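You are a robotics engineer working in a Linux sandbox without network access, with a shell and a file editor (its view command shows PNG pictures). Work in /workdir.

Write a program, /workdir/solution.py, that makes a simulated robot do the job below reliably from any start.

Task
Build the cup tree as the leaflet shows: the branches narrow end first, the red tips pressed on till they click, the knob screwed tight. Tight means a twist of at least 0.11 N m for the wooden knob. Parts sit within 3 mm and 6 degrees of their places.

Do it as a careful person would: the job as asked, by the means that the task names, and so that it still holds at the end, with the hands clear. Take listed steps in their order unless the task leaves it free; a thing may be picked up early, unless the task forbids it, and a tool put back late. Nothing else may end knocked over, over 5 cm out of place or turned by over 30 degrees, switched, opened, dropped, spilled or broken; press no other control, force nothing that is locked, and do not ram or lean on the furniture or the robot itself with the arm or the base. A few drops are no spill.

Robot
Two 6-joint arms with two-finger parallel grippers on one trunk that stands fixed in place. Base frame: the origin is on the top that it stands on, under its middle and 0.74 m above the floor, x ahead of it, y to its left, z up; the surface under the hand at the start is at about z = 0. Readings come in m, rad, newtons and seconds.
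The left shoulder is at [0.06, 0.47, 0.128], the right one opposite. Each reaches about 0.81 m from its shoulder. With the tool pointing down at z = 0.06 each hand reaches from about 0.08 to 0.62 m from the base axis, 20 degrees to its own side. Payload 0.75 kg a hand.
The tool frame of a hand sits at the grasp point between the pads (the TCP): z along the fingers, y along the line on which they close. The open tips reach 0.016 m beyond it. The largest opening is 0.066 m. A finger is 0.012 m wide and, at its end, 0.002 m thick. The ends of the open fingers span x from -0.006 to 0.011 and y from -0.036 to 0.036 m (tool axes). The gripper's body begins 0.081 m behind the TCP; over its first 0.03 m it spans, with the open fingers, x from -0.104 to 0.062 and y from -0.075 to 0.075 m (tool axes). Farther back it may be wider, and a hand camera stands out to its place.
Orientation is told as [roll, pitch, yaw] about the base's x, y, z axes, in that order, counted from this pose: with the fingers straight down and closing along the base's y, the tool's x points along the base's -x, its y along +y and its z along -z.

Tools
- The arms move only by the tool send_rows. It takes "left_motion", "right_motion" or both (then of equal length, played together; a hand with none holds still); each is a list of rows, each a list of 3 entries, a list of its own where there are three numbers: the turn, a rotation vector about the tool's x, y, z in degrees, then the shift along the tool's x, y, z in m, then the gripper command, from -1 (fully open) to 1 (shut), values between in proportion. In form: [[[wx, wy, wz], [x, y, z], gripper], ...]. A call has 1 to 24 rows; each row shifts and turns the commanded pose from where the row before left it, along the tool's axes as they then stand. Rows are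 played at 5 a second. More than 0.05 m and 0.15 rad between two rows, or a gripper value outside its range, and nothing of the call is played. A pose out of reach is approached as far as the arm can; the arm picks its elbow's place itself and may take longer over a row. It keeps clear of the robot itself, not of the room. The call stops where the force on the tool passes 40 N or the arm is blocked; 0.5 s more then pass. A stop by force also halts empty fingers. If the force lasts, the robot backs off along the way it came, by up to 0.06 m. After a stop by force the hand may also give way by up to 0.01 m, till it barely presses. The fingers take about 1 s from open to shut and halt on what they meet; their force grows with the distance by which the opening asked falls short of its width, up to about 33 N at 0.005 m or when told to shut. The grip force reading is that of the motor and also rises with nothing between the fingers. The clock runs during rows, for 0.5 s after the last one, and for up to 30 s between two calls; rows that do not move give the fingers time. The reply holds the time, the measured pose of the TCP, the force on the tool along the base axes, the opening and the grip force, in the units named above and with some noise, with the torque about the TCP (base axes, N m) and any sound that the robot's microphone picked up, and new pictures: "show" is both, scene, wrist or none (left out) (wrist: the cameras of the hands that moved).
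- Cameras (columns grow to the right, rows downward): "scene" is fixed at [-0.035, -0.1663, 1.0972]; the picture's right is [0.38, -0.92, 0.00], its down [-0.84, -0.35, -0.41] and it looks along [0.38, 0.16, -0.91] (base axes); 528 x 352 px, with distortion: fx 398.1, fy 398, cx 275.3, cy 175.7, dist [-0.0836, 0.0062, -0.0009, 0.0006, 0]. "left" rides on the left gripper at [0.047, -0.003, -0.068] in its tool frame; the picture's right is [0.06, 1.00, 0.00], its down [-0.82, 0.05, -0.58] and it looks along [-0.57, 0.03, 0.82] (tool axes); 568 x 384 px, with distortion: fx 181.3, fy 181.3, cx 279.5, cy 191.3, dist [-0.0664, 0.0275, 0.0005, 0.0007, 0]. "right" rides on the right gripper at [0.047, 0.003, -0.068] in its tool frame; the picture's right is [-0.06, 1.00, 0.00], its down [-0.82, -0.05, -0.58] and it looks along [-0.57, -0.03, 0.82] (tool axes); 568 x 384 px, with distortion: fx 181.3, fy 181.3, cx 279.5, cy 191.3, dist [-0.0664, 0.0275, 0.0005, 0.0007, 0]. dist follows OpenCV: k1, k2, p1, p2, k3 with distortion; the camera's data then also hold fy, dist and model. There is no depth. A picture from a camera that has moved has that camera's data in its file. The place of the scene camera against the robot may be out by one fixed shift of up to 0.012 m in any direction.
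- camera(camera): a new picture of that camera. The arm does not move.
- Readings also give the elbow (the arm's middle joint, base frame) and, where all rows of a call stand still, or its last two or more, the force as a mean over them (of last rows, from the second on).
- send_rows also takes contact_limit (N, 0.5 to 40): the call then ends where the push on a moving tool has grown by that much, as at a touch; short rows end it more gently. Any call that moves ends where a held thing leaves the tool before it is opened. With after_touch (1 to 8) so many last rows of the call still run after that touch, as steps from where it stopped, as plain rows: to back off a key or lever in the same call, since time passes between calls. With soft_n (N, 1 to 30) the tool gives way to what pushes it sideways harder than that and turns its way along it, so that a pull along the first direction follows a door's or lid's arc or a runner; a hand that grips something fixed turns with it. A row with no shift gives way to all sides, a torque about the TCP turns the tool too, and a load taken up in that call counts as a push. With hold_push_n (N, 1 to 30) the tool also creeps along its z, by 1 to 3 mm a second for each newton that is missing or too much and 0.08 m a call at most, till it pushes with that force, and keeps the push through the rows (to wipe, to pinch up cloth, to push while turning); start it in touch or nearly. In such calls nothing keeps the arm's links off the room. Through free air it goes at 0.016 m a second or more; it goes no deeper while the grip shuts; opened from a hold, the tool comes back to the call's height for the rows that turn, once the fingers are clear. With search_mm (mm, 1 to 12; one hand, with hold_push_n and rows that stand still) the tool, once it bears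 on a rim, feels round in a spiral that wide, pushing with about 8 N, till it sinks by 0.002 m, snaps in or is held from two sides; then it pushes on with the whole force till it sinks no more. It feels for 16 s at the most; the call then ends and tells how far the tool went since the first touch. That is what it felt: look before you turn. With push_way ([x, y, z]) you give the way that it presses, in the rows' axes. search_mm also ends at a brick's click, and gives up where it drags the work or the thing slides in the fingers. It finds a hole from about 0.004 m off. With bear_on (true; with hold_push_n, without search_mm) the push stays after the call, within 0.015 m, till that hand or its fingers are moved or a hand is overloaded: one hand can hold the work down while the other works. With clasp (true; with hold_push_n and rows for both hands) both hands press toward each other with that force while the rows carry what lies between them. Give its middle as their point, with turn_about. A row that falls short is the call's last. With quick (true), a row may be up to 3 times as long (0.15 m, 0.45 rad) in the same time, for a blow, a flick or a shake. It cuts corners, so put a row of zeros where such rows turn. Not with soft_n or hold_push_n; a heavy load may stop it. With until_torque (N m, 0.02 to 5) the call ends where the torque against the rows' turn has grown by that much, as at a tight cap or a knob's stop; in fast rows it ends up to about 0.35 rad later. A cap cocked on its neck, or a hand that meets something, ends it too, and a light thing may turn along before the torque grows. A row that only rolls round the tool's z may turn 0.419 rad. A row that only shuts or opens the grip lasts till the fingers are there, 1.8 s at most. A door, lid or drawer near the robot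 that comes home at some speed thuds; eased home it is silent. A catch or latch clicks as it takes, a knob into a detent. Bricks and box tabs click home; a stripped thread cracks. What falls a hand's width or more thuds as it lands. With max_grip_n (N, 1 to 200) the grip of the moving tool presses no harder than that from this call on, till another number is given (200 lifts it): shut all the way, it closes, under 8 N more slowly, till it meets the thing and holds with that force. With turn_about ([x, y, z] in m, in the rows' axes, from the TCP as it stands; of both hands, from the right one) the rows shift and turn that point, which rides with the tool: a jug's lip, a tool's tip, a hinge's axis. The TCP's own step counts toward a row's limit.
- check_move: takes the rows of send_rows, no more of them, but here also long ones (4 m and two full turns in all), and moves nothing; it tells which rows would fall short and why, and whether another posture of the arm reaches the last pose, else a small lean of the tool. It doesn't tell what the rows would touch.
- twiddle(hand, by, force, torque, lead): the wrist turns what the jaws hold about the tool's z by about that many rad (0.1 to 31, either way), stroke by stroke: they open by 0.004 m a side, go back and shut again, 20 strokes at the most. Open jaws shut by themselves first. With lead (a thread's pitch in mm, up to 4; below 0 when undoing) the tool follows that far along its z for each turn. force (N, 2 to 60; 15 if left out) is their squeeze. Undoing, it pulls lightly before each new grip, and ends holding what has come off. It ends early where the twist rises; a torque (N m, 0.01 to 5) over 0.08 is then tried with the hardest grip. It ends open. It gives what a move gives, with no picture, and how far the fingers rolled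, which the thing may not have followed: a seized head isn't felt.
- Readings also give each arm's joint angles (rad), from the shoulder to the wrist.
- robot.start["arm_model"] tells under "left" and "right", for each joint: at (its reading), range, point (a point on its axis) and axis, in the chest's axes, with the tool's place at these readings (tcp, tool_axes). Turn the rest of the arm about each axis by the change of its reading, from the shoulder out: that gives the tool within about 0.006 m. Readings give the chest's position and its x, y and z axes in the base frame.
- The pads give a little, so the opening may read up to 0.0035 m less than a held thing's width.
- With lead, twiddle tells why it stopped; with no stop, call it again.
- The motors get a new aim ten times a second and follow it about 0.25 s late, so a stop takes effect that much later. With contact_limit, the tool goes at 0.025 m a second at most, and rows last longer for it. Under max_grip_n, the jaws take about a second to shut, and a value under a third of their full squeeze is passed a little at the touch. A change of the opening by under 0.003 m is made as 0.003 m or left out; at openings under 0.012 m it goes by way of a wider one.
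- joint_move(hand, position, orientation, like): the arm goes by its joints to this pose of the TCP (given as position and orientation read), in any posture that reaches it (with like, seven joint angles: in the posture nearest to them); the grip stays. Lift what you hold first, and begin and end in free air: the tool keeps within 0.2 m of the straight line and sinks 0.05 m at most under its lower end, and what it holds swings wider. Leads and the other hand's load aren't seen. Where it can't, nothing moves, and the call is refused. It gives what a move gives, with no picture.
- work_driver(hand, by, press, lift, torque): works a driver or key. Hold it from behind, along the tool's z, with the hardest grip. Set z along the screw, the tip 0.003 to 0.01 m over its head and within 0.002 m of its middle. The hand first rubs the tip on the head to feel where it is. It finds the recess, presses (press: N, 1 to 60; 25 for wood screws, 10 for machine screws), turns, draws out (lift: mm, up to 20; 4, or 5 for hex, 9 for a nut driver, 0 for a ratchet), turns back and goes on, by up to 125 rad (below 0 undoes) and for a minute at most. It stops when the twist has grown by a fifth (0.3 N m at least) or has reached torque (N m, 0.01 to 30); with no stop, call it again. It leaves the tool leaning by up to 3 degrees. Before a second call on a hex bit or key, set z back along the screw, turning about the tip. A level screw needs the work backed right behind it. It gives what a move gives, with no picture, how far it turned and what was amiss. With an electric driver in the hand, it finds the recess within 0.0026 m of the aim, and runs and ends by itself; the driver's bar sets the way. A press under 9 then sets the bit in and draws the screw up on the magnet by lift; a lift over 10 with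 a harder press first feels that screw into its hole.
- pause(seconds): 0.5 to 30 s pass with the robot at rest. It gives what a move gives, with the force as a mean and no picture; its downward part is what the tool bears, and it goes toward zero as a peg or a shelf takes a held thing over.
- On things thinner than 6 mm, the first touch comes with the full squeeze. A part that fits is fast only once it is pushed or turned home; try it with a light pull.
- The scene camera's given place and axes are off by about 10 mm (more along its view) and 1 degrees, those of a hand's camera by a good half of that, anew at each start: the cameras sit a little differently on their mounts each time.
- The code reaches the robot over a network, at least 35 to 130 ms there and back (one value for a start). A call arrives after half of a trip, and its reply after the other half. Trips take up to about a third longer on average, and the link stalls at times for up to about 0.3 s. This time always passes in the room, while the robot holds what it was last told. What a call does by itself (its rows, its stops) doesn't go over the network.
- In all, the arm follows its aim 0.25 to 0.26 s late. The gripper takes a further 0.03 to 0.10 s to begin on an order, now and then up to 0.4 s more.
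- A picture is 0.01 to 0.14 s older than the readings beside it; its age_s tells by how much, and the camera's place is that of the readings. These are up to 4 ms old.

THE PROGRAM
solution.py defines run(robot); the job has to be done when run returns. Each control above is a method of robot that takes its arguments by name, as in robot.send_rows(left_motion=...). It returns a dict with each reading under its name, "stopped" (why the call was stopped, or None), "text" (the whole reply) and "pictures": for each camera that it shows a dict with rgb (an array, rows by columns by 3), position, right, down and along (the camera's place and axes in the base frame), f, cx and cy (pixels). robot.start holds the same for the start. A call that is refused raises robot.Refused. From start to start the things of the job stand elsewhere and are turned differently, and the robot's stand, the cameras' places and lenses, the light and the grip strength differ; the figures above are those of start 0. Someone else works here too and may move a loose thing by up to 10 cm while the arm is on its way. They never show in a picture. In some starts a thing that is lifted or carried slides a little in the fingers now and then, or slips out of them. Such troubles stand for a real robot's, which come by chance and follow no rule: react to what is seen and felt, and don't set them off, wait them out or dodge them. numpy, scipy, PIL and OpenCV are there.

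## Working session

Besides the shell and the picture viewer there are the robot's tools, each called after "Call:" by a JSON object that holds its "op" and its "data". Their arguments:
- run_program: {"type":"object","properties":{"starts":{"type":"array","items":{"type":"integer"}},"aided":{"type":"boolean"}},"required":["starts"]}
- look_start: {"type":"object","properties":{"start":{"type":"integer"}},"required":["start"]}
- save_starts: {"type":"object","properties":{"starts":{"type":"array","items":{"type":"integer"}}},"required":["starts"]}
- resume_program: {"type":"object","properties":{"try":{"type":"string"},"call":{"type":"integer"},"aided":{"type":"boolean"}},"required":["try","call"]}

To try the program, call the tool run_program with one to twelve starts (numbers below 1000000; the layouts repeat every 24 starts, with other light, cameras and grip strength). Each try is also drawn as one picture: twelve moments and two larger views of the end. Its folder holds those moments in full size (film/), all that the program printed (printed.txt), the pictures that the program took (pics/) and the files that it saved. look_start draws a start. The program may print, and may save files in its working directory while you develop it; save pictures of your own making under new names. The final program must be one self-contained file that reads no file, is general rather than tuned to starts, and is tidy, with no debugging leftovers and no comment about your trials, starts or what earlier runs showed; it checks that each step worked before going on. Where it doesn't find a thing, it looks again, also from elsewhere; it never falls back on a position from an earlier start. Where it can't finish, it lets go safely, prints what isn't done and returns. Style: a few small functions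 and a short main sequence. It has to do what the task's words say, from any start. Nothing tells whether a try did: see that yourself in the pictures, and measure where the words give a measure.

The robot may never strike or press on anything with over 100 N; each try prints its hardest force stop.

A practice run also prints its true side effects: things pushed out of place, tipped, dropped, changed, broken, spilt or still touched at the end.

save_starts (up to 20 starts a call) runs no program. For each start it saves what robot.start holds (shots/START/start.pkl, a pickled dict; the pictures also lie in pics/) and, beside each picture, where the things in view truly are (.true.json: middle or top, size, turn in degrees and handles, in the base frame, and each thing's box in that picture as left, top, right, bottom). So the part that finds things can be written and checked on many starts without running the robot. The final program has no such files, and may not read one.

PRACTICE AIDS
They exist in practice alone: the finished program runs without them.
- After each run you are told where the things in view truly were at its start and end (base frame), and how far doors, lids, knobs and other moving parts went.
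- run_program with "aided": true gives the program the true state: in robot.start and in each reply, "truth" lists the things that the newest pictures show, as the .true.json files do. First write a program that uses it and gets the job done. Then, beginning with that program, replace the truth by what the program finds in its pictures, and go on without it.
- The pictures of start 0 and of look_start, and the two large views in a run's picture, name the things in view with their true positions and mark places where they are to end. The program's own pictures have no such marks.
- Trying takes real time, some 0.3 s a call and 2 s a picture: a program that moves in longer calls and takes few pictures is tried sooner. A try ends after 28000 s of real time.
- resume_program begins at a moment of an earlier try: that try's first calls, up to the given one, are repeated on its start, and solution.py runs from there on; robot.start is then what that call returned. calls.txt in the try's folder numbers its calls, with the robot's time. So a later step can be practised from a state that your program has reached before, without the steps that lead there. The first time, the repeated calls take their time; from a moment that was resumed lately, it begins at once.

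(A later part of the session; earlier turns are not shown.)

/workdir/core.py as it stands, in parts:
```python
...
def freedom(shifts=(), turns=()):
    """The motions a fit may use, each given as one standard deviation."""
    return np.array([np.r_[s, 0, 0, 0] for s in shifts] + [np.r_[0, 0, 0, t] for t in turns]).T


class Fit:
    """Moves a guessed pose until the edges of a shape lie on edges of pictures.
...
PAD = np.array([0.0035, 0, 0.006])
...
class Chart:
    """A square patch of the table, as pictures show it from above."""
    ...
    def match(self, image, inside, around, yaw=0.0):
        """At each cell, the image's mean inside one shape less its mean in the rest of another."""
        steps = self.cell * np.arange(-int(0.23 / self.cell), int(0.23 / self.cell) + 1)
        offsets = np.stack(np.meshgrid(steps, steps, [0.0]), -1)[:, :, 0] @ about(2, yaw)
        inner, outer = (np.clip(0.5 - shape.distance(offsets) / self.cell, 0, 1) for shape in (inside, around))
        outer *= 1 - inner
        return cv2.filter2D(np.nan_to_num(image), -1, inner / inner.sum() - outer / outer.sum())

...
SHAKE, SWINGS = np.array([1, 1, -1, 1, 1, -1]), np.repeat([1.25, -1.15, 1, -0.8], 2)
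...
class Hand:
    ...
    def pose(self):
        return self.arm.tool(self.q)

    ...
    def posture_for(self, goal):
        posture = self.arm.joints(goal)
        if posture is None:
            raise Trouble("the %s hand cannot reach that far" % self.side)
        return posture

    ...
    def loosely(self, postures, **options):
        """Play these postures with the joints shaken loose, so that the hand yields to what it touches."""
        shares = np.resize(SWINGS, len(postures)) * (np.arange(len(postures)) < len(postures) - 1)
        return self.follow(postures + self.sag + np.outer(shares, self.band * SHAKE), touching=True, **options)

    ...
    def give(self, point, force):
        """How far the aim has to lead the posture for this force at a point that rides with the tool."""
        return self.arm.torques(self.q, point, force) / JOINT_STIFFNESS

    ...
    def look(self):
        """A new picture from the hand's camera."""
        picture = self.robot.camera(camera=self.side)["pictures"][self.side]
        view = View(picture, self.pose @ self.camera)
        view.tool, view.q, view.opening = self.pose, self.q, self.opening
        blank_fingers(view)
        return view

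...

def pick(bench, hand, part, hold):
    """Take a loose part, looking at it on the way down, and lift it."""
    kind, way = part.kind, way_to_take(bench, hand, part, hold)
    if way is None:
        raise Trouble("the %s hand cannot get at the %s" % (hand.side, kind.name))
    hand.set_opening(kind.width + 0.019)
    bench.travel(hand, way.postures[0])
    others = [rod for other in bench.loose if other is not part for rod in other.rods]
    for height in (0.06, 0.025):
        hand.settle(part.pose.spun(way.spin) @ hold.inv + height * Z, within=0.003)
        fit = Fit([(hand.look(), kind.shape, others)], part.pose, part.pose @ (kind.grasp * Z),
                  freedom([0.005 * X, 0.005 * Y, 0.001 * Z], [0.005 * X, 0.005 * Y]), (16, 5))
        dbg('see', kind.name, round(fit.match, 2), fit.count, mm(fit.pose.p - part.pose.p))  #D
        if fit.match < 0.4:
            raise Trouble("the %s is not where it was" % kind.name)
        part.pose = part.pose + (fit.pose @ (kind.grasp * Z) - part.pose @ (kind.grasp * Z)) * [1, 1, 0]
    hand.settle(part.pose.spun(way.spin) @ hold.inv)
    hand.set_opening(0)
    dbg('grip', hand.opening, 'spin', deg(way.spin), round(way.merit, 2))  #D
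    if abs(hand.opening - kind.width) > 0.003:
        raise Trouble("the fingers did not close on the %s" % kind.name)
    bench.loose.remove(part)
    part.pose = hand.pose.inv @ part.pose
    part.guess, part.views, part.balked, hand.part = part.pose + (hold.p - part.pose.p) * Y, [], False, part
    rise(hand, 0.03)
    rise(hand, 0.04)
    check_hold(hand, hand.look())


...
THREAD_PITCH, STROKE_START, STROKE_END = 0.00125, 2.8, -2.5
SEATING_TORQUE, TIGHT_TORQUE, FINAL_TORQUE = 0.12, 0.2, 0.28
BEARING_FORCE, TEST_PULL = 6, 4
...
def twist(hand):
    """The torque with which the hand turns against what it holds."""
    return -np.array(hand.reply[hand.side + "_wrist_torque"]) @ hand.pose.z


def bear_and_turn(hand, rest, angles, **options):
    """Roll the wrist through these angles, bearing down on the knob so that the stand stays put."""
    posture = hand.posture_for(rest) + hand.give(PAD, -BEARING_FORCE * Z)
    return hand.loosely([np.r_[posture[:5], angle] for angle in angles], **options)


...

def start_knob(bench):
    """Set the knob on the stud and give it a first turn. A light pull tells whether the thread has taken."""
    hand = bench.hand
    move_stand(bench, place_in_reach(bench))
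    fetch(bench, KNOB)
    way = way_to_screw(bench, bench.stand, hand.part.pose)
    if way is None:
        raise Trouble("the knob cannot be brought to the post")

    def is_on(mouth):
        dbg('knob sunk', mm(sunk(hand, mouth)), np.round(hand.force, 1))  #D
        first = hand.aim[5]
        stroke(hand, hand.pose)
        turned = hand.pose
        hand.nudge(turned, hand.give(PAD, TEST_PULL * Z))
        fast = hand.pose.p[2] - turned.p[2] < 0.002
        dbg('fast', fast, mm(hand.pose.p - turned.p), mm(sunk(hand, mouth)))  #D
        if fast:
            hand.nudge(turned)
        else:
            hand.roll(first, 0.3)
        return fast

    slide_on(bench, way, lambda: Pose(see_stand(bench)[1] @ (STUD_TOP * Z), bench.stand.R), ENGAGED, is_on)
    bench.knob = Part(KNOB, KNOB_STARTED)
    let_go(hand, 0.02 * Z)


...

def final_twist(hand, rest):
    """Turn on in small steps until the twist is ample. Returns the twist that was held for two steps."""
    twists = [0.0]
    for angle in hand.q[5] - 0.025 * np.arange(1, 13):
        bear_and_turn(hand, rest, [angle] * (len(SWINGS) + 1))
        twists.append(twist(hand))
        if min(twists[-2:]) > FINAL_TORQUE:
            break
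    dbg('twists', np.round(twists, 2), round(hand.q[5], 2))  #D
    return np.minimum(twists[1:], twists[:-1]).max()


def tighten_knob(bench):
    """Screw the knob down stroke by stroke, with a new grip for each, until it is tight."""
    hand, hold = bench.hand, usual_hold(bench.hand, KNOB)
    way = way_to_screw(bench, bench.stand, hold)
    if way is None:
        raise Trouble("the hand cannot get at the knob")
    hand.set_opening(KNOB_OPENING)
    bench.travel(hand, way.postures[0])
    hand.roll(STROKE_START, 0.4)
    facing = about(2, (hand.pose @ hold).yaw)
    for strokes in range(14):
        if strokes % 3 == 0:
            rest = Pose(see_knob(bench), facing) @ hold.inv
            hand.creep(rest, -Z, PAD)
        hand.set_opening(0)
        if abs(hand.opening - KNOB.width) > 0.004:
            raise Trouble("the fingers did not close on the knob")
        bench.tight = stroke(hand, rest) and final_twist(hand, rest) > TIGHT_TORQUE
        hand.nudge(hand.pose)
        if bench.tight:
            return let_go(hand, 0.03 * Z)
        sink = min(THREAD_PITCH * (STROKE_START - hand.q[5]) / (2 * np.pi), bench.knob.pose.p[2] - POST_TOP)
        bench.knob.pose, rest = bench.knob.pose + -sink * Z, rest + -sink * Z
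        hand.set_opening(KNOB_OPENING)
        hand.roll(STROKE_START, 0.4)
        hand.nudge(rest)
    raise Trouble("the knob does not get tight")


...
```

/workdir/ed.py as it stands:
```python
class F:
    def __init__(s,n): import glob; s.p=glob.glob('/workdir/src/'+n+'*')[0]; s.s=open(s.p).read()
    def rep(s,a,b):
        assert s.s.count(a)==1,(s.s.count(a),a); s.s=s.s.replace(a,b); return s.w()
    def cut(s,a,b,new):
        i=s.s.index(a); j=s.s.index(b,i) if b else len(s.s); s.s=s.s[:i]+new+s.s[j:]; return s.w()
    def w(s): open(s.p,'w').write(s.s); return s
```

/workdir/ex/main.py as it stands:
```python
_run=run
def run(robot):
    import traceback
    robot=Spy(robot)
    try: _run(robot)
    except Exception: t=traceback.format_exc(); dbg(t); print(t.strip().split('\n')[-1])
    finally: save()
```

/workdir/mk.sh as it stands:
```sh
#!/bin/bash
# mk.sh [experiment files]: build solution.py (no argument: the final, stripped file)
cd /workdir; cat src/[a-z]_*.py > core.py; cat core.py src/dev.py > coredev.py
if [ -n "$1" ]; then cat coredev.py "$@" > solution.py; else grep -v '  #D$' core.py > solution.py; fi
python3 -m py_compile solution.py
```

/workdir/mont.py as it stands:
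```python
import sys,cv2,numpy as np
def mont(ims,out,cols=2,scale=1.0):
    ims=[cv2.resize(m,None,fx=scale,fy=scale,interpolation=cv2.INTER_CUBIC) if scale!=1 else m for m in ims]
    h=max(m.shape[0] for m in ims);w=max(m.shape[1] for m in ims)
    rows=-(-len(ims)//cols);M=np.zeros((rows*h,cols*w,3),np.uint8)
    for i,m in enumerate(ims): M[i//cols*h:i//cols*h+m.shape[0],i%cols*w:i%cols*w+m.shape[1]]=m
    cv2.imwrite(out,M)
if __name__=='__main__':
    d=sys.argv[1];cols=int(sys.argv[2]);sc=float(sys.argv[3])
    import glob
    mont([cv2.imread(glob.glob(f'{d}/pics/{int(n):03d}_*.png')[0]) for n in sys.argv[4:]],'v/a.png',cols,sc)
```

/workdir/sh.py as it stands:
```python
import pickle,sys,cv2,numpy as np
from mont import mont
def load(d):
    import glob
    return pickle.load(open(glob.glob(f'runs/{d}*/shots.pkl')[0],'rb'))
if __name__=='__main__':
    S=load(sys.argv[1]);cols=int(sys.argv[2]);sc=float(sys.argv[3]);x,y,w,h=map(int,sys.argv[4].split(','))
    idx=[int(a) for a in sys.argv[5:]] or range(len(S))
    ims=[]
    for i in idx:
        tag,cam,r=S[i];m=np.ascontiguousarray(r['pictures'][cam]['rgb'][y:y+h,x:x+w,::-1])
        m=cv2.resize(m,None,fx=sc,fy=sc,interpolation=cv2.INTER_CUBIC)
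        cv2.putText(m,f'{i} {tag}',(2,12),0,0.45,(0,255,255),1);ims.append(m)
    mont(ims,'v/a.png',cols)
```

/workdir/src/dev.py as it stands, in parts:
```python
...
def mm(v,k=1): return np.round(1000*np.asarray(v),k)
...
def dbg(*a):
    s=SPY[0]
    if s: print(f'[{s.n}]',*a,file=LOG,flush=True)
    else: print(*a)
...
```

```bash
cd /workdir && awk -F'[][]' '($2>=194 && $2<=200)||($2>=441 && $2<=640)' runs/039_start14/dbg.txt | grep -v colour | cut -c1-230; python3 - <<'E'
from sh import load
S=load('039_start14')
for i,(tag,c,r) in enumerate(S):
    n=int(tag[1:])
    if 194<=n<=202 or 460<n<=625: print(i,tag,c,[(t['centre']) for t in r.get('truth',[]) if 'tip' in t['name']])
E
```

```text
[194] stand 0.63 369 [-1.2 -0.6 -0.1] [ 0.1 -0.5  0.6]
[194] branch 3 0.76 75 foot [ 0.  -0.7  0.9] end [-0.5  0.6 90.9]
[194] handy {2: 2.31, 3: 2.31}
[200] see red tip 0.05 66 [ 0.4  1.7 -0. ]
[200] Trouble: the red tip is not where it was
[441] stand 0.79 269 [-0.2 -1.   0.2] [-0.5 -0.3  0.1]
[441] tip 0 0.83 64 [ 1.6 -1.4 -1.5]
[441] handy {1: 2.31}
[441] bring right 20.0
[460] calibrated 9 [  0.   7.  -4. -15.  -0. -38.] [347.4  88.9   0. ] 69.3
[460] helper -1.1 [  40.8 -463.2  128. ]
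[464] see red tip 0.82 66 [-1.5 -0.3 -1.8]
[466] see red tip 0.79 66 [ 0.6  0.6 -1.3]
[468] grip 0.0168 spin 50.0 2.54
[471] hold 0.75 0.81 0.8 1 [ 7.4 -0.5 21.8] [-0.3 -0.1  0.4] 18.6
[473] hold 0.81 0.82 0.81 2 [ 7.3 -0.6 21.8] [-0.1 -0.  -0. ] 18.0
[480]   feed 2.0 2.9 [ 0.4  0.  -2.9] [-4.  -0.4  4. ]
[481]   feed 4.0 5.3 [-1.  -0.7 -5.3] [1.4 0.7 2. ]
[482]   feed 6.0 4.7 [ 1.4  0.1 -4.7] [-1.7  0.2  0.1]
[483]   feed 8.0 4.6 [ 2.4  1.  -4.6] [-2.4 -1.  -0.9]
[492] see red tip 0.4 66 [ 3.5 -1.8  0.5]
[494] see red tip 0.44 66 [-0.5  0.8 -0.2]
[501] grip 0.0167 spin 250.0 2.54
[504] hold 0.13 0.26 0.27 1 [10.6 -0.3 27.7] [ 0.4  0.3 -0.5] 19.6
[507] hold 0.5 0.6 0.44 2 [ 9.1  0.1 29.8] [-1.1 -0.1  1.3] 18.0
[507] stand 0.73 438 [ 0.5 -0.7 -0. ] [-0.2 -0.5 -0.7]
[507] branch 1 0.8 75 foot [-0.2 -0.3 -1. ] end [ 1.3  0.8 89. ]
[509] hold 0.47 0.5 0.45 3 [ 9.   0.2 30.3] [ 2.7  0.6 -2.1] 18.0
[509] stand 0.73 435 [-0.3  0.5  0.1] [-0.1 -0.4 -0.3]
[509] branch 1 0.76 115 foot [-0.4 -0.5 -0.6] end [ 1.4  0.6 89.4]
[509] spot [0. 0. 0.]
[514] crept [0.2 0.2 2. ]
[515]   feed 2.0 2.6 [-0.9 -1.9 -2.5] [-3.3  1.9  2.9]
[516]   feed 4.0 3.3 [-0.1 -1.1 -3.3] [-1.5  0.1  1.4]
[517]   feed 6.0 6.2 [-0.3  0.6 -6.2] [2.2 1.1 0.2]
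[518]   feed 8.0 8.1 [-0.9 -0.6 -8.1] [-0.9  1.1  2.2]
[519]   feed 10.0 10.5 [ -0.5   0.2 -10.5] [ 5.4 -0.2 -1.7]
[520]   feed 13.5 10.4 [  0.9   2.  -10.4] [ 0.5 -0.3 -1.9]
[521]   feed 15.5 11.1 [  1.7   1.2 -11.1] [ 0.6  0.1 -5. ]
[522]   feed 17.5 15.2 [  0.5   1.4 -15.2] [ 4.9 -1.2 -4.6]
[522] peck [  0.8  -1.3 -12.7]
[523] hold 0.25 0.59 0.58 1 [-2.1  0.2 28.5] [0.2 0.7 0.4] -7.8
[524] Trouble: the red tip has turned in the fingers
[549] locate 0.7 [339.2  88.1   0. ] 67.9
[549] tree [0.57, 0.77, 0.57, 0.61]
[549] branches [0.33, 0.36, 0.36, 0.33]
[549] found [('kno', 0.414, 0.162)] [[0.52, 0.23], [0.53, -0.57]]
[549] handy {1: 2.31}
[551] hold 0.44 0.66 0.67 1 [-6.6 -0.1 25.7] [0.  0.1 0. ] -13.8
[561]   feed 2.0 0.9 [ 0.4  0.9 -0.9] [ 0.5 -0.2  0.4]
[562]   feed 4.0 3.7 [-0.1  1.1 -3.7] [-6.5 -6.1 -1.9]
[563]   feed 6.0 3.8 [ 1.2  1.2 -3.8] [5.1 5.9 3.7]
[564]   feed 8.0 3.9 [ 0.1  0.1 -3.9] [7.6 6.6 1.2]
[571] see red tip 0.23 66 [6.5 1.6 0.2]
[571] Trouble: the red tip is not where it was
[601] locate 0.65 [339.6  87.7   0. ] 68.2
[601] tree [0.54, 0.74, 0.56, 0.64]
[601] branches [0.27, 0.39, 0.37, 0.35]
[601] found [('red', 0.166, 0.014), ('kno', 0.414, 0.161)] [[0.52, 0.24], [0.53, -0.57]]
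[601] handy {1: 2.31}
[607] see red tip 0.83 66 [ 1.6 -5.  -0.5]
[609] see red tip 0.82 66 [ 0.5 -0.7  0.6]
[614] grip 0.0167 spin 280.0 2.54
[617] hold 0.81 0.88 0.87 1 [ 8.5  0.1 19.8] [ 0.2  0.1 -0. ] 22.1
[619] hold 0.87 0.87 0.87 2 [ 8.7  0.2 19.3] [ 0.2  0.  -0.4] 22.3
[619] stand 0.72 325 [-1.2  0.8 -0.2] [-0.  -0.6 -0.7]
[619] branch 1 0.86 75 foot [ 0.1 -0.  -0.1] end [ 1.6 -0.1 89.9]
[621] hold 0.88 0.88 0.87 3 [ 8.9  0.2 19.2] [ 0.3  0.  -0.4] 22.4
[621] stand 0.72 344 [ 0.3  0.  -0. ] [ 0.1 -0.7 -0. ]
[621] branch 1 0.85 126 foot [ 0.2 -0.1  0.9] end [ 2.  -0.6 90.9]
[621] spot [0. 0. 0.]
[627] crept [-0.4  0.6  2. ]
[628]   feed 2.0 1.8 [-0.1 -0.1 -1.8] [ 0.6  0.6 -0.5]
[629]   feed 4.0 2.5 [ 0.9  1.5 -2.5] [ 0.5  0.8 -1. ]
[630]   feed 6.0 2.7 [ 1.1  2.6 -2.7] [ 1.5  0.6 -6.4]
[631]   feed 8.0 3.1 [ 1.   3.  -3.1] [ 1.   1.7 -7.9]
[631] peck [ 1.6 -2.7 -0.6]
[632] spot [0.  0.2 0. ]
[636] crept [0.1 0.2 2.4]
[637]   feed 2.0 1.4 [-0.6 -0.4 -1.3] [0.6 0.5 0.4]
[638]   feed 4.0 2.9 [ 0.2  0.3 -2.9] [-1.1  1.  -0.4]
[639]   feed 6.0 3.0 [ 0.9  1.7 -3. ] [ 0.8  1.  -4.3]
[640]   feed 8.0 2.6 [ 1.3  2.3 -2.6] [-0.5  1.3 -6.8]
[640] peck [ 1.  -2.5 -0.1]
38 #194 left [[0.264, 0.071, 0.01], [0.211, 0.078, 0.01], [0.124, -0.069, 0.01], [0.374, -0.097, 0.01]]
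39 #200 left [[0.264, 0.071, 0.01], [0.211, 0.078, 0.01], [0.076, -0.093, 0.01], [0.374, -0.097, 0.01]]
93 #464 right [[0.372, 0.167, 0.145], [0.419, 0.062, 0.2], [0.313, 0.016, 0.145], [0.374, -0.097, 0.01]]
94 #466 right [[0.372, 0.167, 0.145], [0.419, 0.062, 0.2], [0.313, 0.016, 0.145], [0.374, -0.097, 0.01]]
95 #471 right [[0.372, 0.167, 0.145], [0.419, 0.062, 0.2], [0.313, 0.016, 0.145], [0.37, -0.102, 0.062]]
96 #473 right [[0.372, 0.167, 0.145], [0.419, 0.062, 0.2], [0.313, 0.016, 0.145], [0.158, -0.047, 0.058]]
97 #492 left [[0.372, 0.167, 0.145], [0.419, 0.062, 0.2], [0.313, 0.016, 0.145], [0.158, -0.048, 0.01]]
98 #494 left [[0.372, 0.167, 0.145], [0.419, 0.062, 0.2], [0.313, 0.016, 0.145], [0.158, -0.048, 0.01]]
99 #504 left [[0.372, 0.167, 0.145], [0.419, 0.062, 0.2], [0.313, 0.016, 0.145], [0.158, -0.048, 0.07]]
100 #507 left [[0.372, 0.167, 0.145], [0.419, 0.062, 0.2], [0.313, 0.016, 0.145], [0.235, 0.14, 0.232]]
101 #509 left [[0.372, 0.167, 0.145], [0.419, 0.062, 0.2], [0.313, 0.016, 0.145], [0.249, 0.135, 0.218]]
102 #523 left [[0.373, 0.166, 0.145], [0.419, 0.062, 0.2], [0.313, 0.016, 0.145], [0.265, 0.13, 0.202]]
103 #529 left [[0.373, 0.166, 0.145], [0.419, 0.062, 0.2], [0.313, 0.016, 0.145], [0.344, 0.39, 0.38]]
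104 #531 left [[0.373, 0.166, 0.145], [0.419, 0.062, 0.2], [0.313, 0.016, 0.145], [0.332, 0.195, 0.34]]
105 #533 left [[0.373, 0.166, 0.145], [0.419, 0.062, 0.2], [0.313, 0.016, 0.145], [0.301, 0.008, 0.329]]
106 #535 left [[0.373, 0.166, 0.145], [0.419, 0.062, 0.2], [0.313, 0.016, 0.145], [0.1, 0.128, 0.326]]
107 #537 left [[0.373, 0.166, 0.145], [0.419, 0.062, 0.2], [0.313, 0.016, 0.145], [0.162, 0.241, 0.353]]
108 #539 left [[0.373, 0.166, 0.145], [0.419, 0.062, 0.2], [0.313, 0.016, 0.145], [0.339, 0.137, 0.316]]
109 #541 left [[0.373, 0.166, 0.145], [0.419, 0.062, 0.2], [0.313, 0.016, 0.145], [0.327, 0.099, 0.317]]
110 #543 left [[0.373, 0.166, 0.145], [0.419, 0.062, 0.2], [0.313, 0.016, 0.145], [0.423, 0.229, 0.309]]
111 #545 left [[0.373, 0.166, 0.145], [0.419, 0.062, 0.2], [0.313, 0.016, 0.145], [0.314, 0.238, 0.305]]
112 #547 left [[0.373, 0.166, 0.145], [0.419, 0.062, 0.2], [0.313, 0.016, 0.145], [0.35, 0.119, 0.316]]
113 #549 left [[0.373, 0.166, 0.145], [0.419, 0.062, 0.2], [0.313, 0.016, 0.145], [0.249, 0.068, 0.321]]
114 #551 left [[0.373, 0.166, 0.145], [0.419, 0.062, 0.2], [0.313, 0.016, 0.145], [0.16, 0.019, 0.064]]
115 #571 left [[0.373, 0.166, 0.145], [0.419, 0.062, 0.2], [0.313, 0.016, 0.145], [0.171, 0.015, 0.01]]
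116 #580 left [[0.373, 0.166, 0.145], [0.419, 0.062, 0.2], [0.313, 0.016, 0.145], [0.171, 0.015, 0.01]]
117 #582 left [[0.373, 0.166, 0.145], [0.419, 0.062, 0.2], [0.313, 0.016, 0.145], [0.171, 0.015, 0.01]]
118 #584 left [[0.373, 0.166, 0.145], [0.419, 0.062, 0.2], [0.313, 0.016, 0.145], [0.171, 0.015, 0.01]]
119 #586 left [[0.373, 0.166, 0.145], [0.419, 0.062, 0.2], [0.313, 0.016, 0.145], [0.171, 0.015, 0.01]]
120 #588 left [[0.373, 0.166, 0.145], [0.419, 0.062, 0.2], [0.313, 0.016, 0.145], [0.171, 0.015, 0.01]]
121 #590 left [[0.373, 0.166, 0.145], [0.419, 0.062, 0.2], [0.313, 0.016, 0.145], [0.171, 0.015, 0.01]]
122 #592 left [[0.373, 0.166, 0.145], [0.419, 0.062, 0.2], [0.313, 0.016, 0.145], [0.171, 0.015, 0.01]]
123 #594 left [[0.373, 0.166, 0.145], [0.419, 0.062, 0.2], [0.313, 0.016, 0.145], [0.171, 0.015, 0.01]]
124 #596 left [[0.373, 0.166, 0.145], [0.419, 0.062, 0.2], [0.313, 0.016, 0.145], [0.171, 0.015, 0.01]]
125 #599 left [[0.373, 0.166, 0.145], [0.419, 0.062, 0.2], [0.313, 0.016, 0.145], [0.171, 0.015, 0.01]]
126 #601 left [[0.373, 0.166, 0.145], [0.419, 0.062, 0.2], [0.313, 0.016, 0.145], [0.171, 0.015, 0.01]]
127 #607 left [[0.373, 0.166, 0.145], [0.419, 0.062, 0.2], [0.313, 0.016, 0.145], [0.171, 0.015, 0.01]]
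128 #609 left [[0.373, 0.166, 0.145], [0.419, 0.062, 0.2], [0.313, 0.016, 0.145], [0.171, 0.015, 0.01]]
129 #617 left [[0.373, 0.166, 0.145], [0.419, 0.062, 0.2], [0.313, 0.016, 0.145], [0.17, 0.016, 0.066]]
130 #619 left [[0.373, 0.166, 0.145], [0.419, 0.062, 0.2], [0.313, 0.016, 0.145], [0.241, 0.127, 0.22]]
131 #621 left [[0.373, 0.166, 0.145], [0.419, 0.062, 0.2], [0.313, 0.016, 0.145], [0.256, 0.124, 0.214]]
```

```bash
cd /workdir && python3 sh.py 039_start14 4 2.4 220,60,120,170 94 95 97 98 99 101 102 114 115 128 129 131
```

```text
(no output)
```

View /workdir/v/a.png

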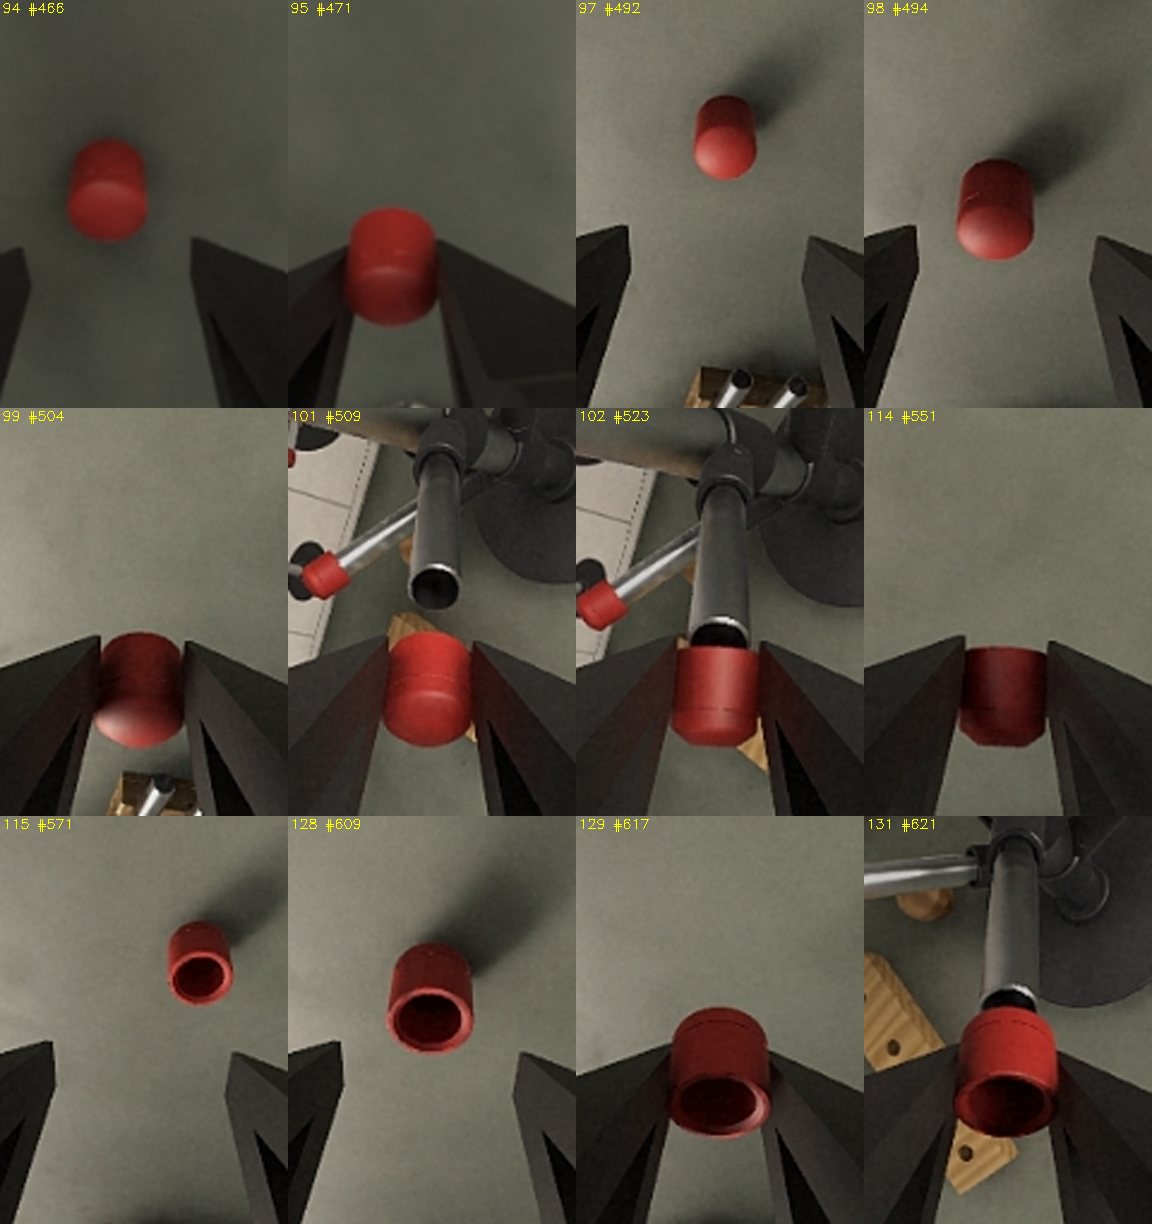

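```bash
cd /workdir && python3 - <<'E'
import glob,re,collections,numpy as np
D=collections.defaultdict(list)
for f in sorted(glob.glob('runs/03[2-9]*/dbg.txt')):
    for l in open(f):
        m=re.match(r'\[\d+\] see (branch|red tip|knob) ([\d.]+)',l)
        if m: D['see '+m[1]].append(float(m[2]))
        m=re.match(r'\[\d+\] hold ([\d.]+) ([\d.]+) ([\d.]+) \d+ \[([^\]]*)\]',l)
        if m:
            z=float(m[4].split()[2]); k='branch' if z>55 else 'tip/knob'
            D['hold '+k].append(max(float(m[1]),float(m[2])))
        m=re.match(r'\[\d+\] (stand|locate|knob) ([\d.]+) ',l)
        if m: D[m[1]].append(float(m[2]))
        m=re.match(r'\[\d+\] (branch|tip) \d ([\d.]+) ',l)
        if m: D[m[1]].append(float(m[2]))
for k,v in D.items(): v=np.sort(v); print(k,len(v),v[:14],np.median(v))
E
```

```text
see branch 60 [0.5  0.5  0.5  0.5  0.52 0.52 0.53 0.54 0.54 0.54 0.54 0.55 0.55 0.55] 0.64
hold branch 94 [0.58 0.59 0.67 0.67 0.68 0.68 0.68 0.68 0.69 0.71 0.71 0.72 0.73 0.73] 0.79
stand 342 [0.46 0.53 0.54 0.55 0.55 0.55 0.57 0.58 0.58 0.58 0.58 0.58 0.59 0.59] 0.7
branch 112 [0.58 0.61 0.62 0.63 0.63 0.64 0.65 0.65 0.65 0.66 0.67 0.67 0.67 0.67] 0.76
locate 106 [0.19 0.28 0.48 0.49 0.49 0.5  0.5  0.51 0.52 0.53 0.53 0.53 0.54 0.54] 0.67
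see red tip 77 [0.05 0.06 0.23 0.4  0.44 0.76 0.77 0.78 0.78 0.78 0.79 0.79 0.79 0.79] 0.81
hold tip/knob 184 [0.26 0.34 0.46 0.46 0.46 0.47 0.47 0.48 0.49 0.49 0.5  0.5  0.51 0.52] 0.8
tip 84 [0.73 0.73 0.73 0.73 0.75 0.75 0.75 0.75 0.75 0.76 0.76 0.76 0.76 0.76] 0.81
see knob 20 [0.53 0.53 0.56 0.56 0.57 0.59 0.59 0.6  0.6  0.6  0.61 0.61 0.62 0.63] 0.605
knob 21 [0.35 0.52 0.52 0.52 0.53 0.53 0.54 0.54 0.57 0.57 0.58 0.59 0.6  0.66] 0.58
```

```bash
cd /workdir && python3 - <<'E'
from ed import F
F('j_').cut("def bear_and_turn","def start_knob",'''def bear_and_turn(hand, rest, angles, force, **options):
    """Roll the wrist through these angles, bearing down on the knob so that the stand stays put."""
    posture = hand.posture_for(rest) + hand.give(PAD, -force * Z)
    return hand.loosely([np.r_[posture[:5], angle] for angle in angles], **options)


def final_twist(hand, rest):
    """Turn on in small steps until the twist is ample, or plainly slight. Returns the most that held for two steps."""
    twists = [0.0]
    for angle in hand.q[5] - 0.025 * np.arange(1, 21):
        bear_and_turn(hand, rest, [angle] * (len(SWINGS) + 1), 2 * BEARING_FORCE)
        twists.append(twist(hand))
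        if min(twists[-2:]) > FINAL_TORQUE or len(twists) > 4 and np.mean(twists[-3:]) < SEATING_TORQUE / 2:
            break
    dbg('twists', np.round(twists, 2), round(hand.q[5], 2))  #D
    return np.minimum(twists[1:], twists[:-1]).max()


def stroke(hand, rest):
    """Turn the gripped knob as far as the wrist goes, or until it is tight. True if it is."""
    for _ in range(10):
        angles = np.arange(hand.q[5], STROKE_END, -0.115)[1:24]
        if len(angles) < 2:
            break
        going = bear_and_turn(hand, rest, angles, BEARING_FORCE, until_torque=TIGHT_TORQUE)
        dbg('stroke', going, mm(hand.pose.p - rest.p), np.round(hand.force, 1), round(twist(hand), 2), round(hand.q[5], 2), hand.opening)  #D
        if (not going or twist(hand) > SEATING_TORQUE) and final_twist(hand, rest) > TIGHT_TORQUE:
            return True
    return False


''').cut("def final_twist(hand, rest):\n    \"\"\"Turn on in small steps until the twist is ample. R","def tighten_knob","").rep("bench.tight = stroke(hand, rest) and final_twist(hand, rest) > TIGHT_TORQUE","bench.tight = stroke(hand, rest)")
F('h_').rep("""        fit = Fit([(hand.look(), kind.shape, others)], part.pose, part.pose @ (kind.grasp * Z),
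                  freedom([0.005 * X, 0.005 * Y, 0.001 * Z], [0.005 * X, 0.005 * Y]), (16, 5))
""","""        fit = seek([(hand.look(), kind.shape, others)], part)
""").rep("""def pick(bench""",'''def seek(sights, part):
    """Fit a loose part to these sights, from where it should be and, failing a good match, from places round it."""
    free = freedom([0.004 * X, 0.004 * Y, 0.001 * Z], [0.005 * X, 0.005 * Y])
    fits = [Fit(sights, part.pose, part.middle, free)]
    if fits[0].match < 0.72:
        fits += [Fit(sights, part.pose + by, part.middle + by, free) for by in Chart((0, 0), 0.014, 0.007).points.reshape(-1, 3)]
    return max(fits, key=lambda fit: fit.match)


def pick(bench''')
E
./mk.sh ex/main.py
```

```text
(no output)
```

Call:
{"op": "run_program", "data": {"starts": [102,103,104,105,106,107]}}

```text
start 102: the program ran to its end; ended at 1216 s after 693 calls; force stops 0; side effects: none; picture: runs/040_start102/film.png
truly, at the start (base frame, m): cup tree stand middle [0.289, 0.037, 0.106], turned -94.0 degrees; steel branch middle [0.267, 0.289, 0.051], turned -91.0 degrees; steel branch middle [0.313, 0.289, 0.051], turned -91.0 degrees; steel branch middle [0.359, 0.288, 0.051], turned -91.0 degrees; steel branch middle [0.405, 0.287, 0.051], turned -91.0 degrees; red tip cap middle [0.347, 0.182, 0.01], turned 136.0 degrees; red tip cap middle [0.299, -0.104, 0.01], turned -26.0 degrees; red tip cap middle [0.398, 0.184, 0.01], turned -77.0 degrees; red tip cap middle [0.428, 0.08, 0.01], turned -123.0 degrees; wooden knob middle [0.476, -0.025, 0.018], turned 41.0 degrees; wooden branch holder middle [0.336, 0.288, 0.012], turned -1.0 degrees; leaflet middle [0.624, 0.248, 0.133], turned -86.0 degrees; white rack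 base middle [0.325, -0.55, 0.02], turned -90.0 degrees; long bright tube middle [0.291, -0.28, 0.022], turned -90.0 degrees; long bright tube middle [0.322, -0.28, 0.022], turned -90.0 degrees; long bright tube middle [0.26, -0.28, 0.022], turned -90.0 degrees
truly, at the end (base frame, m): cup tree stand middle [0.284, 0.056, 0.106], turned 148.0 degrees; steel branch middle [0.257, 0.014, 0.171], turned -178.0 degrees; steel branch middle [0.326, 0.03, 0.116], turned -105.0 degrees; steel branch middle [0.241, 0.082, 0.116], turned 45.0 degrees; steel branch middle [0.31, 0.099, 0.171], turned -48.0 degrees; red tip cap middle [0.241, -0.012, 0.2], turned 60.0 degrees; red tip cap middle [0.327, 0.125, 0.2], turned 101.0 degrees; red tip cap middle [0.215, 0.099, 0.145], turned 75.0 degrees; red tip cap middle [0.353, 0.014, 0.145], turned -115.0 degrees; wooden knob middle [0.284, 0.056, 0.218], turned -171.0 degrees; white rack base middle [0.325, -0.55, 0.02], turned -90.0 degrees; long bright tube middle [0.291, -0.28, 0.022], turned -90.0 degrees; long bright tube middle [0.322, -0.28, 0.022], turned -90.0 degrees; long bright tube middle [0.26, -0.28, 0.022], turned -90.0 degrees; wooden branch holder middle [0.329, 0.293, 0.012], turned 0.0 degrees; long bright tube middle [0.229, -0.28, 0.022], turned -90.0 degrees
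The cup tree is built.

start 103: the program ran to its end; ended at 1243 s after 748 calls; force stops 0; side effects: none; picture: runs/040_start103/film.png
truly, at the start (base frame, m): cup tree stand middle [0.373, 0.173, 0.106], turned -99.0 degrees; steel branch middle [0.305, 0.302, 0.051], turned -93.0 degrees; steel branch middle [0.35, 0.3, 0.051], turned -93.0 degrees; steel branch middle [0.396, 0.298, 0.051], turned -93.0 degrees; steel branch middle [0.442, 0.296, 0.051], turned -93.0 degrees; red tip cap middle [0.155, 0.06, 0.01], turned 128.0 degrees; red tip cap middle [0.231, 0.202, 0.01], turned 171.0 degrees; red tip cap middle [0.469, -0.039, 0.01], turned -171.0 degrees; red tip cap middle [0.371, 0.039, 0.01], turned 98.0 degrees; wooden knob middle [0.494, 0.047, 0.018], turned 138.0 degrees; white rack base middle [0.375, -0.55, 0.02], turned -90.0 degrees; long bright tube middle [0.31, -0.28, 0.022], turned -90.0 degrees; long bright tube middle [0.279, -0.28, 0.022], turned -90.0 degrees; long bright tube middle [0.341, -0.28, 0.022], turned -90.0 degrees; long bright tube middle [0.248, -0.28, 0.022], turned -90.0 degrees; long bright tube middle [0.372, -0.28, 0.022], turned -90.0 degrees
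truly, at the end (base frame, m): cup tree stand middle [0.361, 0.178, 0.106], turned 168.0 degrees; steel branch middle [0.41, 0.168, 0.116], turned -85.0 degrees; steel branch middle [0.312, 0.189, 0.116], turned 116.0 degrees; steel branch middle [0.35, 0.13, 0.171], turned -178.0 degrees; steel branch middle [0.372, 0.227, 0.171], turned 19.0 degrees; red tip cap middle [0.44, 0.162, 0.145], turned 155.0 degrees; red tip cap middle [0.282, 0.195, 0.145], turned 14.0 degrees; red tip cap middle [0.379, 0.257, 0.2], turned -34.0 degrees; red tip cap middle [0.343, 0.099, 0.2], turned -38.0 degrees; wooden knob middle [0.361, 0.178, 0.218], turned -89.0 degrees; white rack base middle [0.375, -0.55, 0.02], turned -90.0 degrees; long bright tube middle [0.31, -0.28, 0.022], turned -90.0 degrees; long bright tube middle [0.279, -0.28, 0.022], turned -90.0 degrees; long bright tube middle [0.341, -0.28, 0.022], turned -90.0 degrees; long bright tube middle [0.248, -0.28, 0.022], turned -90.0 degrees; long bright tube middle [0.372, -0.28, 0.022], turned -90.0 degrees
The cup tree is built.

start 104: the program ran to its end; ended at 1130 s after 687 calls; force stops 0; side effects: none; picture: runs/040_start104/film.png
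truly, at the start (base frame, m): cup tree stand middle [0.217, 0.146, 0.106], turned 65.0 degrees; steel branch middle [0.169, 0.311, 0.051], turned -82.0 degrees; steel branch middle [0.214, 0.317, 0.051], turned -82.0 degrees; steel branch middle [0.26, 0.324, 0.051], turned -82.0 degrees; steel branch middle [0.305, 0.33, 0.051], turned -82.0 degrees; red tip cap middle [0.382, -0.12, 0.01], turned 6.0 degrees; red tip cap middle [0.354, -0.024, 0.01], turned -163.0 degrees; red tip cap middle [0.492, 0.144, 0.01], turned 111.0 degrees; red tip cap middle [0.377, 0.049, 0.01], turned -28.0 degrees; wooden knob middle [0.35, 0.12, 0.018], turned 83.0 degrees; white rack base middle [0.325, -0.55, 0.02], turned -90.0 degrees; wooden branch holder middle [0.237, 0.32, 0.012], turned 8.0 degrees; long bright tube middle [0.291, -0.28, 0.022], turned -90.0 degrees; long bright tube middle [0.322, -0.28, 0.022], turned -90.0 degrees; long bright tube middle [0.26, -0.28, 0.022], turned -90.0 degrees; long bright tube middle [0.229, -0.28, 0.022], turned -90.0 degrees
truly, at the end (base frame, m): cup tree stand middle [0.212, 0.151, 0.106], turned -33.0 degrees; steel branch middle [0.186, 0.109, 0.171], turned 150.0 degrees; steel branch middle [0.239, 0.193, 0.171], turned -17.0 degrees; steel branch middle [0.254, 0.124, 0.116], turned -88.0 degrees; steel branch middle [0.17, 0.178, 0.116], turned 96.0 degrees; red tip cap middle [0.256, 0.219, 0.2], turned 124.0 degrees; red tip cap middle [0.281, 0.108, 0.145], turned -143.0 degrees; red tip cap middle [0.169, 0.083, 0.2], turned 4.0 degrees; red tip cap middle [0.144, 0.195, 0.145], turned 178.0 degrees; wooden knob middle [0.212, 0.151, 0.218], turned -130.0 degrees; white rack base middle [0.325, -0.55, 0.02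], turned -90.0 degrees; wooden branch holder middle [0.236, 0.322, 0.012], turned 8.0 degrees; long bright tube middle [0.291, -0.28, 0.022], turned -90.0 degrees; long bright tube middle [0.322, -0.28, 0.022], turned -90.0 degrees; long bright tube middle [0.26, -0.28, 0.022], turned -90.0 degrees; long bright tube middle [0.229, -0.28, 0.022], turned -90.0 degrees
The cup tree is built.

start 105: the program ran to its end; ended at 1176 s after 719 calls; force stops 0; side effects: none; picture: runs/040_start105/film.png
truly, at the start (base frame, m): cup tree stand middle [0.274, 0.156, 0.106], turned 0.0 degrees; steel branch middle [0.251, 0.281, 0.051], turned -79.0 degrees; steel branch middle [0.296, 0.289, 0.051], turned -79.0 degrees; steel branch middle [0.341, 0.298, 0.051], turned -79.0 degrees; steel branch middle [0.386, 0.306, 0.051], turned -79.0 degrees; red tip cap middle [0.392, -0.1, 0.01], turned 16.0 degrees; red tip cap middle [0.458, 0.087, 0.01], turned -26.0 degrees; red tip cap middle [0.13, -0.094, 0.01], turned 69.0 degrees; red tip cap middle [0.406, 0.082, 0.01], turned 105.0 degrees; wooden knob middle [0.357, 0.019, 0.018], turned 114.0 degrees; wooden branch holder middle [0.318, 0.293, 0.012], turned 11.0 degrees; white rack base middle [0.325, -0.55, 0.02], turned -90.0 degrees; long bright tube middle [0.291, -0.28, 0.022], turned -90.0 degrees; long bright tube middle [0.322, -0.28, 0.022], turned -90.0 degrees; long bright tube middle [0.26, -0.28, 0.022], turned -90.0 degrees; long bright tube middle [0.229, -0.28, 0.022], turned -90.0 degrees
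truly, at the end (base frame, m): cup tree stand middle [0.269, 0.156, 0.106], turned -32.0 degrees; steel branch middle [0.295, 0.199, 0.171], turned 2.0 degrees; steel branch middle [0.243, 0.114, 0.171], turned -178.0 degrees; steel branch middle [0.311, 0.13, 0.116], turned -105.0 degrees; steel branch middle [0.226, 0.182, 0.116], turned 94.0 degrees; red tip cap middle [0.312, 0.225, 0.2], turned 132.0 degrees; red tip cap middle [0.338, 0.114, 0.145], turned -16.0 degrees; red tip cap middle [0.226, 0.087, 0.2], turned -15.0 degrees; red tip cap middle [0.2, 0.198, 0.145], turned -65.0 degrees; wooden knob middle [0.269, 0.156, 0.218], turned -109.0 degrees; white rack base middle [0.325, -0.55, 0.02], turned -90.0 degrees; wooden branch holder middle [0.315, 0.297, 0.012], turned 9.0 degrees; long bright tube middle [0.291, -0.28, 0.022], turned -90.0 degrees; long bright tube middle [0.322, -0.28, 0.022], turned -90.0 degrees; long bright tube middle [0.26, -0.28, 0.022], turned -90.0 degrees; long bright tube middle [0.229, -0.28, 0.022], turned -90.0 degrees
Trouble: the red tip cannot be brought to its place as it is held
The cup tree is built.

start 106: the program ran to its end; ended at 1009 s after 605 calls; force stops 0; side effects: none; picture: runs/040_start106/film.png
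truly, at the start (base frame, m): cup tree stand middle [0.336, 0.134, 0.106], turned -33.0 degrees; steel branch middle [0.156, 0.301, 0.051], turned -97.0 degrees; steel branch middle [0.202, 0.296, 0.051], turned -97.0 degrees; steel branch middle [0.248, 0.29, 0.051], turned -97.0 degrees; steel branch middle [0.293, 0.284, 0.051], turned -97.0 degrees; red tip cap middle [0.248, -0.047, 0.01], turned -33.0 degrees; red tip cap middle [0.213, -0.125, 0.01], turned -52.0 degrees; red tip cap middle [0.193, 0.02, 0.01], turned -29.0 degrees; red tip cap middle [0.288, -0.066, 0.01], turned -72.0 degrees; wooden knob middle [0.342, -0.074, 0.018], turned 142.0 degrees; wooden branch holder middle [0.225, 0.293, 0.012], turned -7.0 degrees; long bright tube middle [0.291, -0.28, 0.022], turned -90.0 degrees; long bright tube middle [0.26, -0.28, 0.022], turned -90.0 degrees; long bright tube middle [0.322, -0.28, 0.022], turned -90.0 degrees; long bright tube middle [0.229, -0.28, 0.022], turned -90.0 degrees; long bright tube middle [0.198, -0.28, 0.022], turned -90.0 degrees
truly, at the end (base frame, m): cup tree stand middle [0.319, 0.137, 0.106], turned -116.0 degrees; steel branch middle [0.298, 0.092, 0.116], turned -170.0 degrees; steel branch middle [0.364, 0.115, 0.171], turned -83.0 degrees; steel branch middle [0.275, 0.159, 0.171], turned 120.0 degrees; steel branch middle [0.341, 0.182, 0.116], turned -9.0 degrees; red tip cap middle [0.284, 0.064, 0.145], turned -89.0 degrees; red tip cap middle [0.355, 0.21, 0.145], turned 56.0 degrees; red tip cap middle [0.392, 0.101, 0.2], turned 8.0 degrees; red tip cap middle [0.247, 0.173, 0.2], turned 126.0 degrees; wooden knob middle [0.319, 0.137, 0.218], turned -78.0 degrees; white rack base middle [0.325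, -0.55, 0.02], turned -90.0 degrees; long bright tube middle [0.291, -0.28, 0.022], turned -90.0 degrees; long bright tube middle [0.322, -0.28, 0.022], turned -90.0 degrees; long bright tube middle [0.26, -0.28, 0.022], turned -90.0 degrees; wooden branch holder middle [0.217, 0.296, 0.012], turned -6.0 degrees; long bright tube middle [0.229, -0.28, 0.022], turned -90.0 degrees
Trouble: the red tip cannot be brought to its place as it is held
The cup tree is built.

start 107: the program ran to its end; ended at 1171 s after 663 calls; force stops 1, the hardest at 40 N; side effects: none; picture: runs/040_start107/film.png
truly, at the start (base frame, m): cup tree stand middle [0.187, 0.118, 0.106], turned -23.0 degrees; steel branch middle [0.247, 0.31, 0.051], turned -81.0 degrees; steel branch middle [0.292, 0.317, 0.051], turned -81.0 degrees; steel branch middle [0.337, 0.325, 0.051], turned -81.0 degrees; steel branch middle [0.383, 0.332, 0.051], turned -81.0 degrees; red tip cap middle [0.244, -0.131, 0.01], turned -156.0 degrees; red tip cap middle [0.244, -0.058, 0.01], turned -86.0 degrees; red tip cap middle [0.353, 0.192, 0.01], turned 43.0 degrees; red tip cap middle [0.254, -0.011, 0.01], turned 172.0 degrees; wooden knob middle [0.447, -0.192, 0.018], turned -68.0 degrees; wooden branch holder middle [0.315, 0.321, 0.012], turned 9.0 degrees; white rack base middle [0.325, -0.55, 0.02], turned -90.0 degrees; long bright tube middle [0.291, -0.28, 0.022], turned -90.0 degrees; long bright tube middle [0.322, -0.28, 0.022], turned -90.0 degrees; long bright tube middle [0.26, -0.28, 0.022], turned -90.0 degrees; long bright tube middle [0.229, -0.28, 0.022], turned -90.0 degrees
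truly, at the end (base frame, m): cup tree stand middle [0.184, 0.112, 0.106], turned -37.0 degrees; steel branch middle [0.144, 0.142, 0.116], turned 91.0 degrees; steel branch middle [0.224, 0.082, 0.116], turned -124.0 degrees; steel branch middle [0.154, 0.072, 0.171], turned 168.0 degrees; steel branch middle [0.214, 0.152, 0.171], turned -20.0 degrees; red tip cap middle [0.232, 0.177, 0.2], turned -50.0 degrees; red tip cap middle [0.135, 0.047, 0.2], turned 160.0 degrees; red tip cap middle [0.249, 0.064, 0.145], turned 47.0 degrees; red tip cap middle [0.119, 0.16, 0.145], turned -88.0 degrees; wooden knob middle [0.184, 0.112, 0.218], turned 38.0 degrees; white rack base middle [0.325, -0.55, 0.02], turned -90.0 degrees; wooden branch holder middle [0.311, 0.324, 0.012], turned 8.0 degrees; long bright tube middle [0.291, -0.28, 0.022], turned -90.0 degrees; long bright tube middle [0.322, -0.28, 0.022], turned -90.0 degrees; long bright tube middle [0.26, -0.28, 0.022], turned -90.0 degrees; long bright tube middle [0.229, -0.28, 0.022], turned -90.0 degrees
Trouble: the knob is not where it was
The cup tree is built.
```

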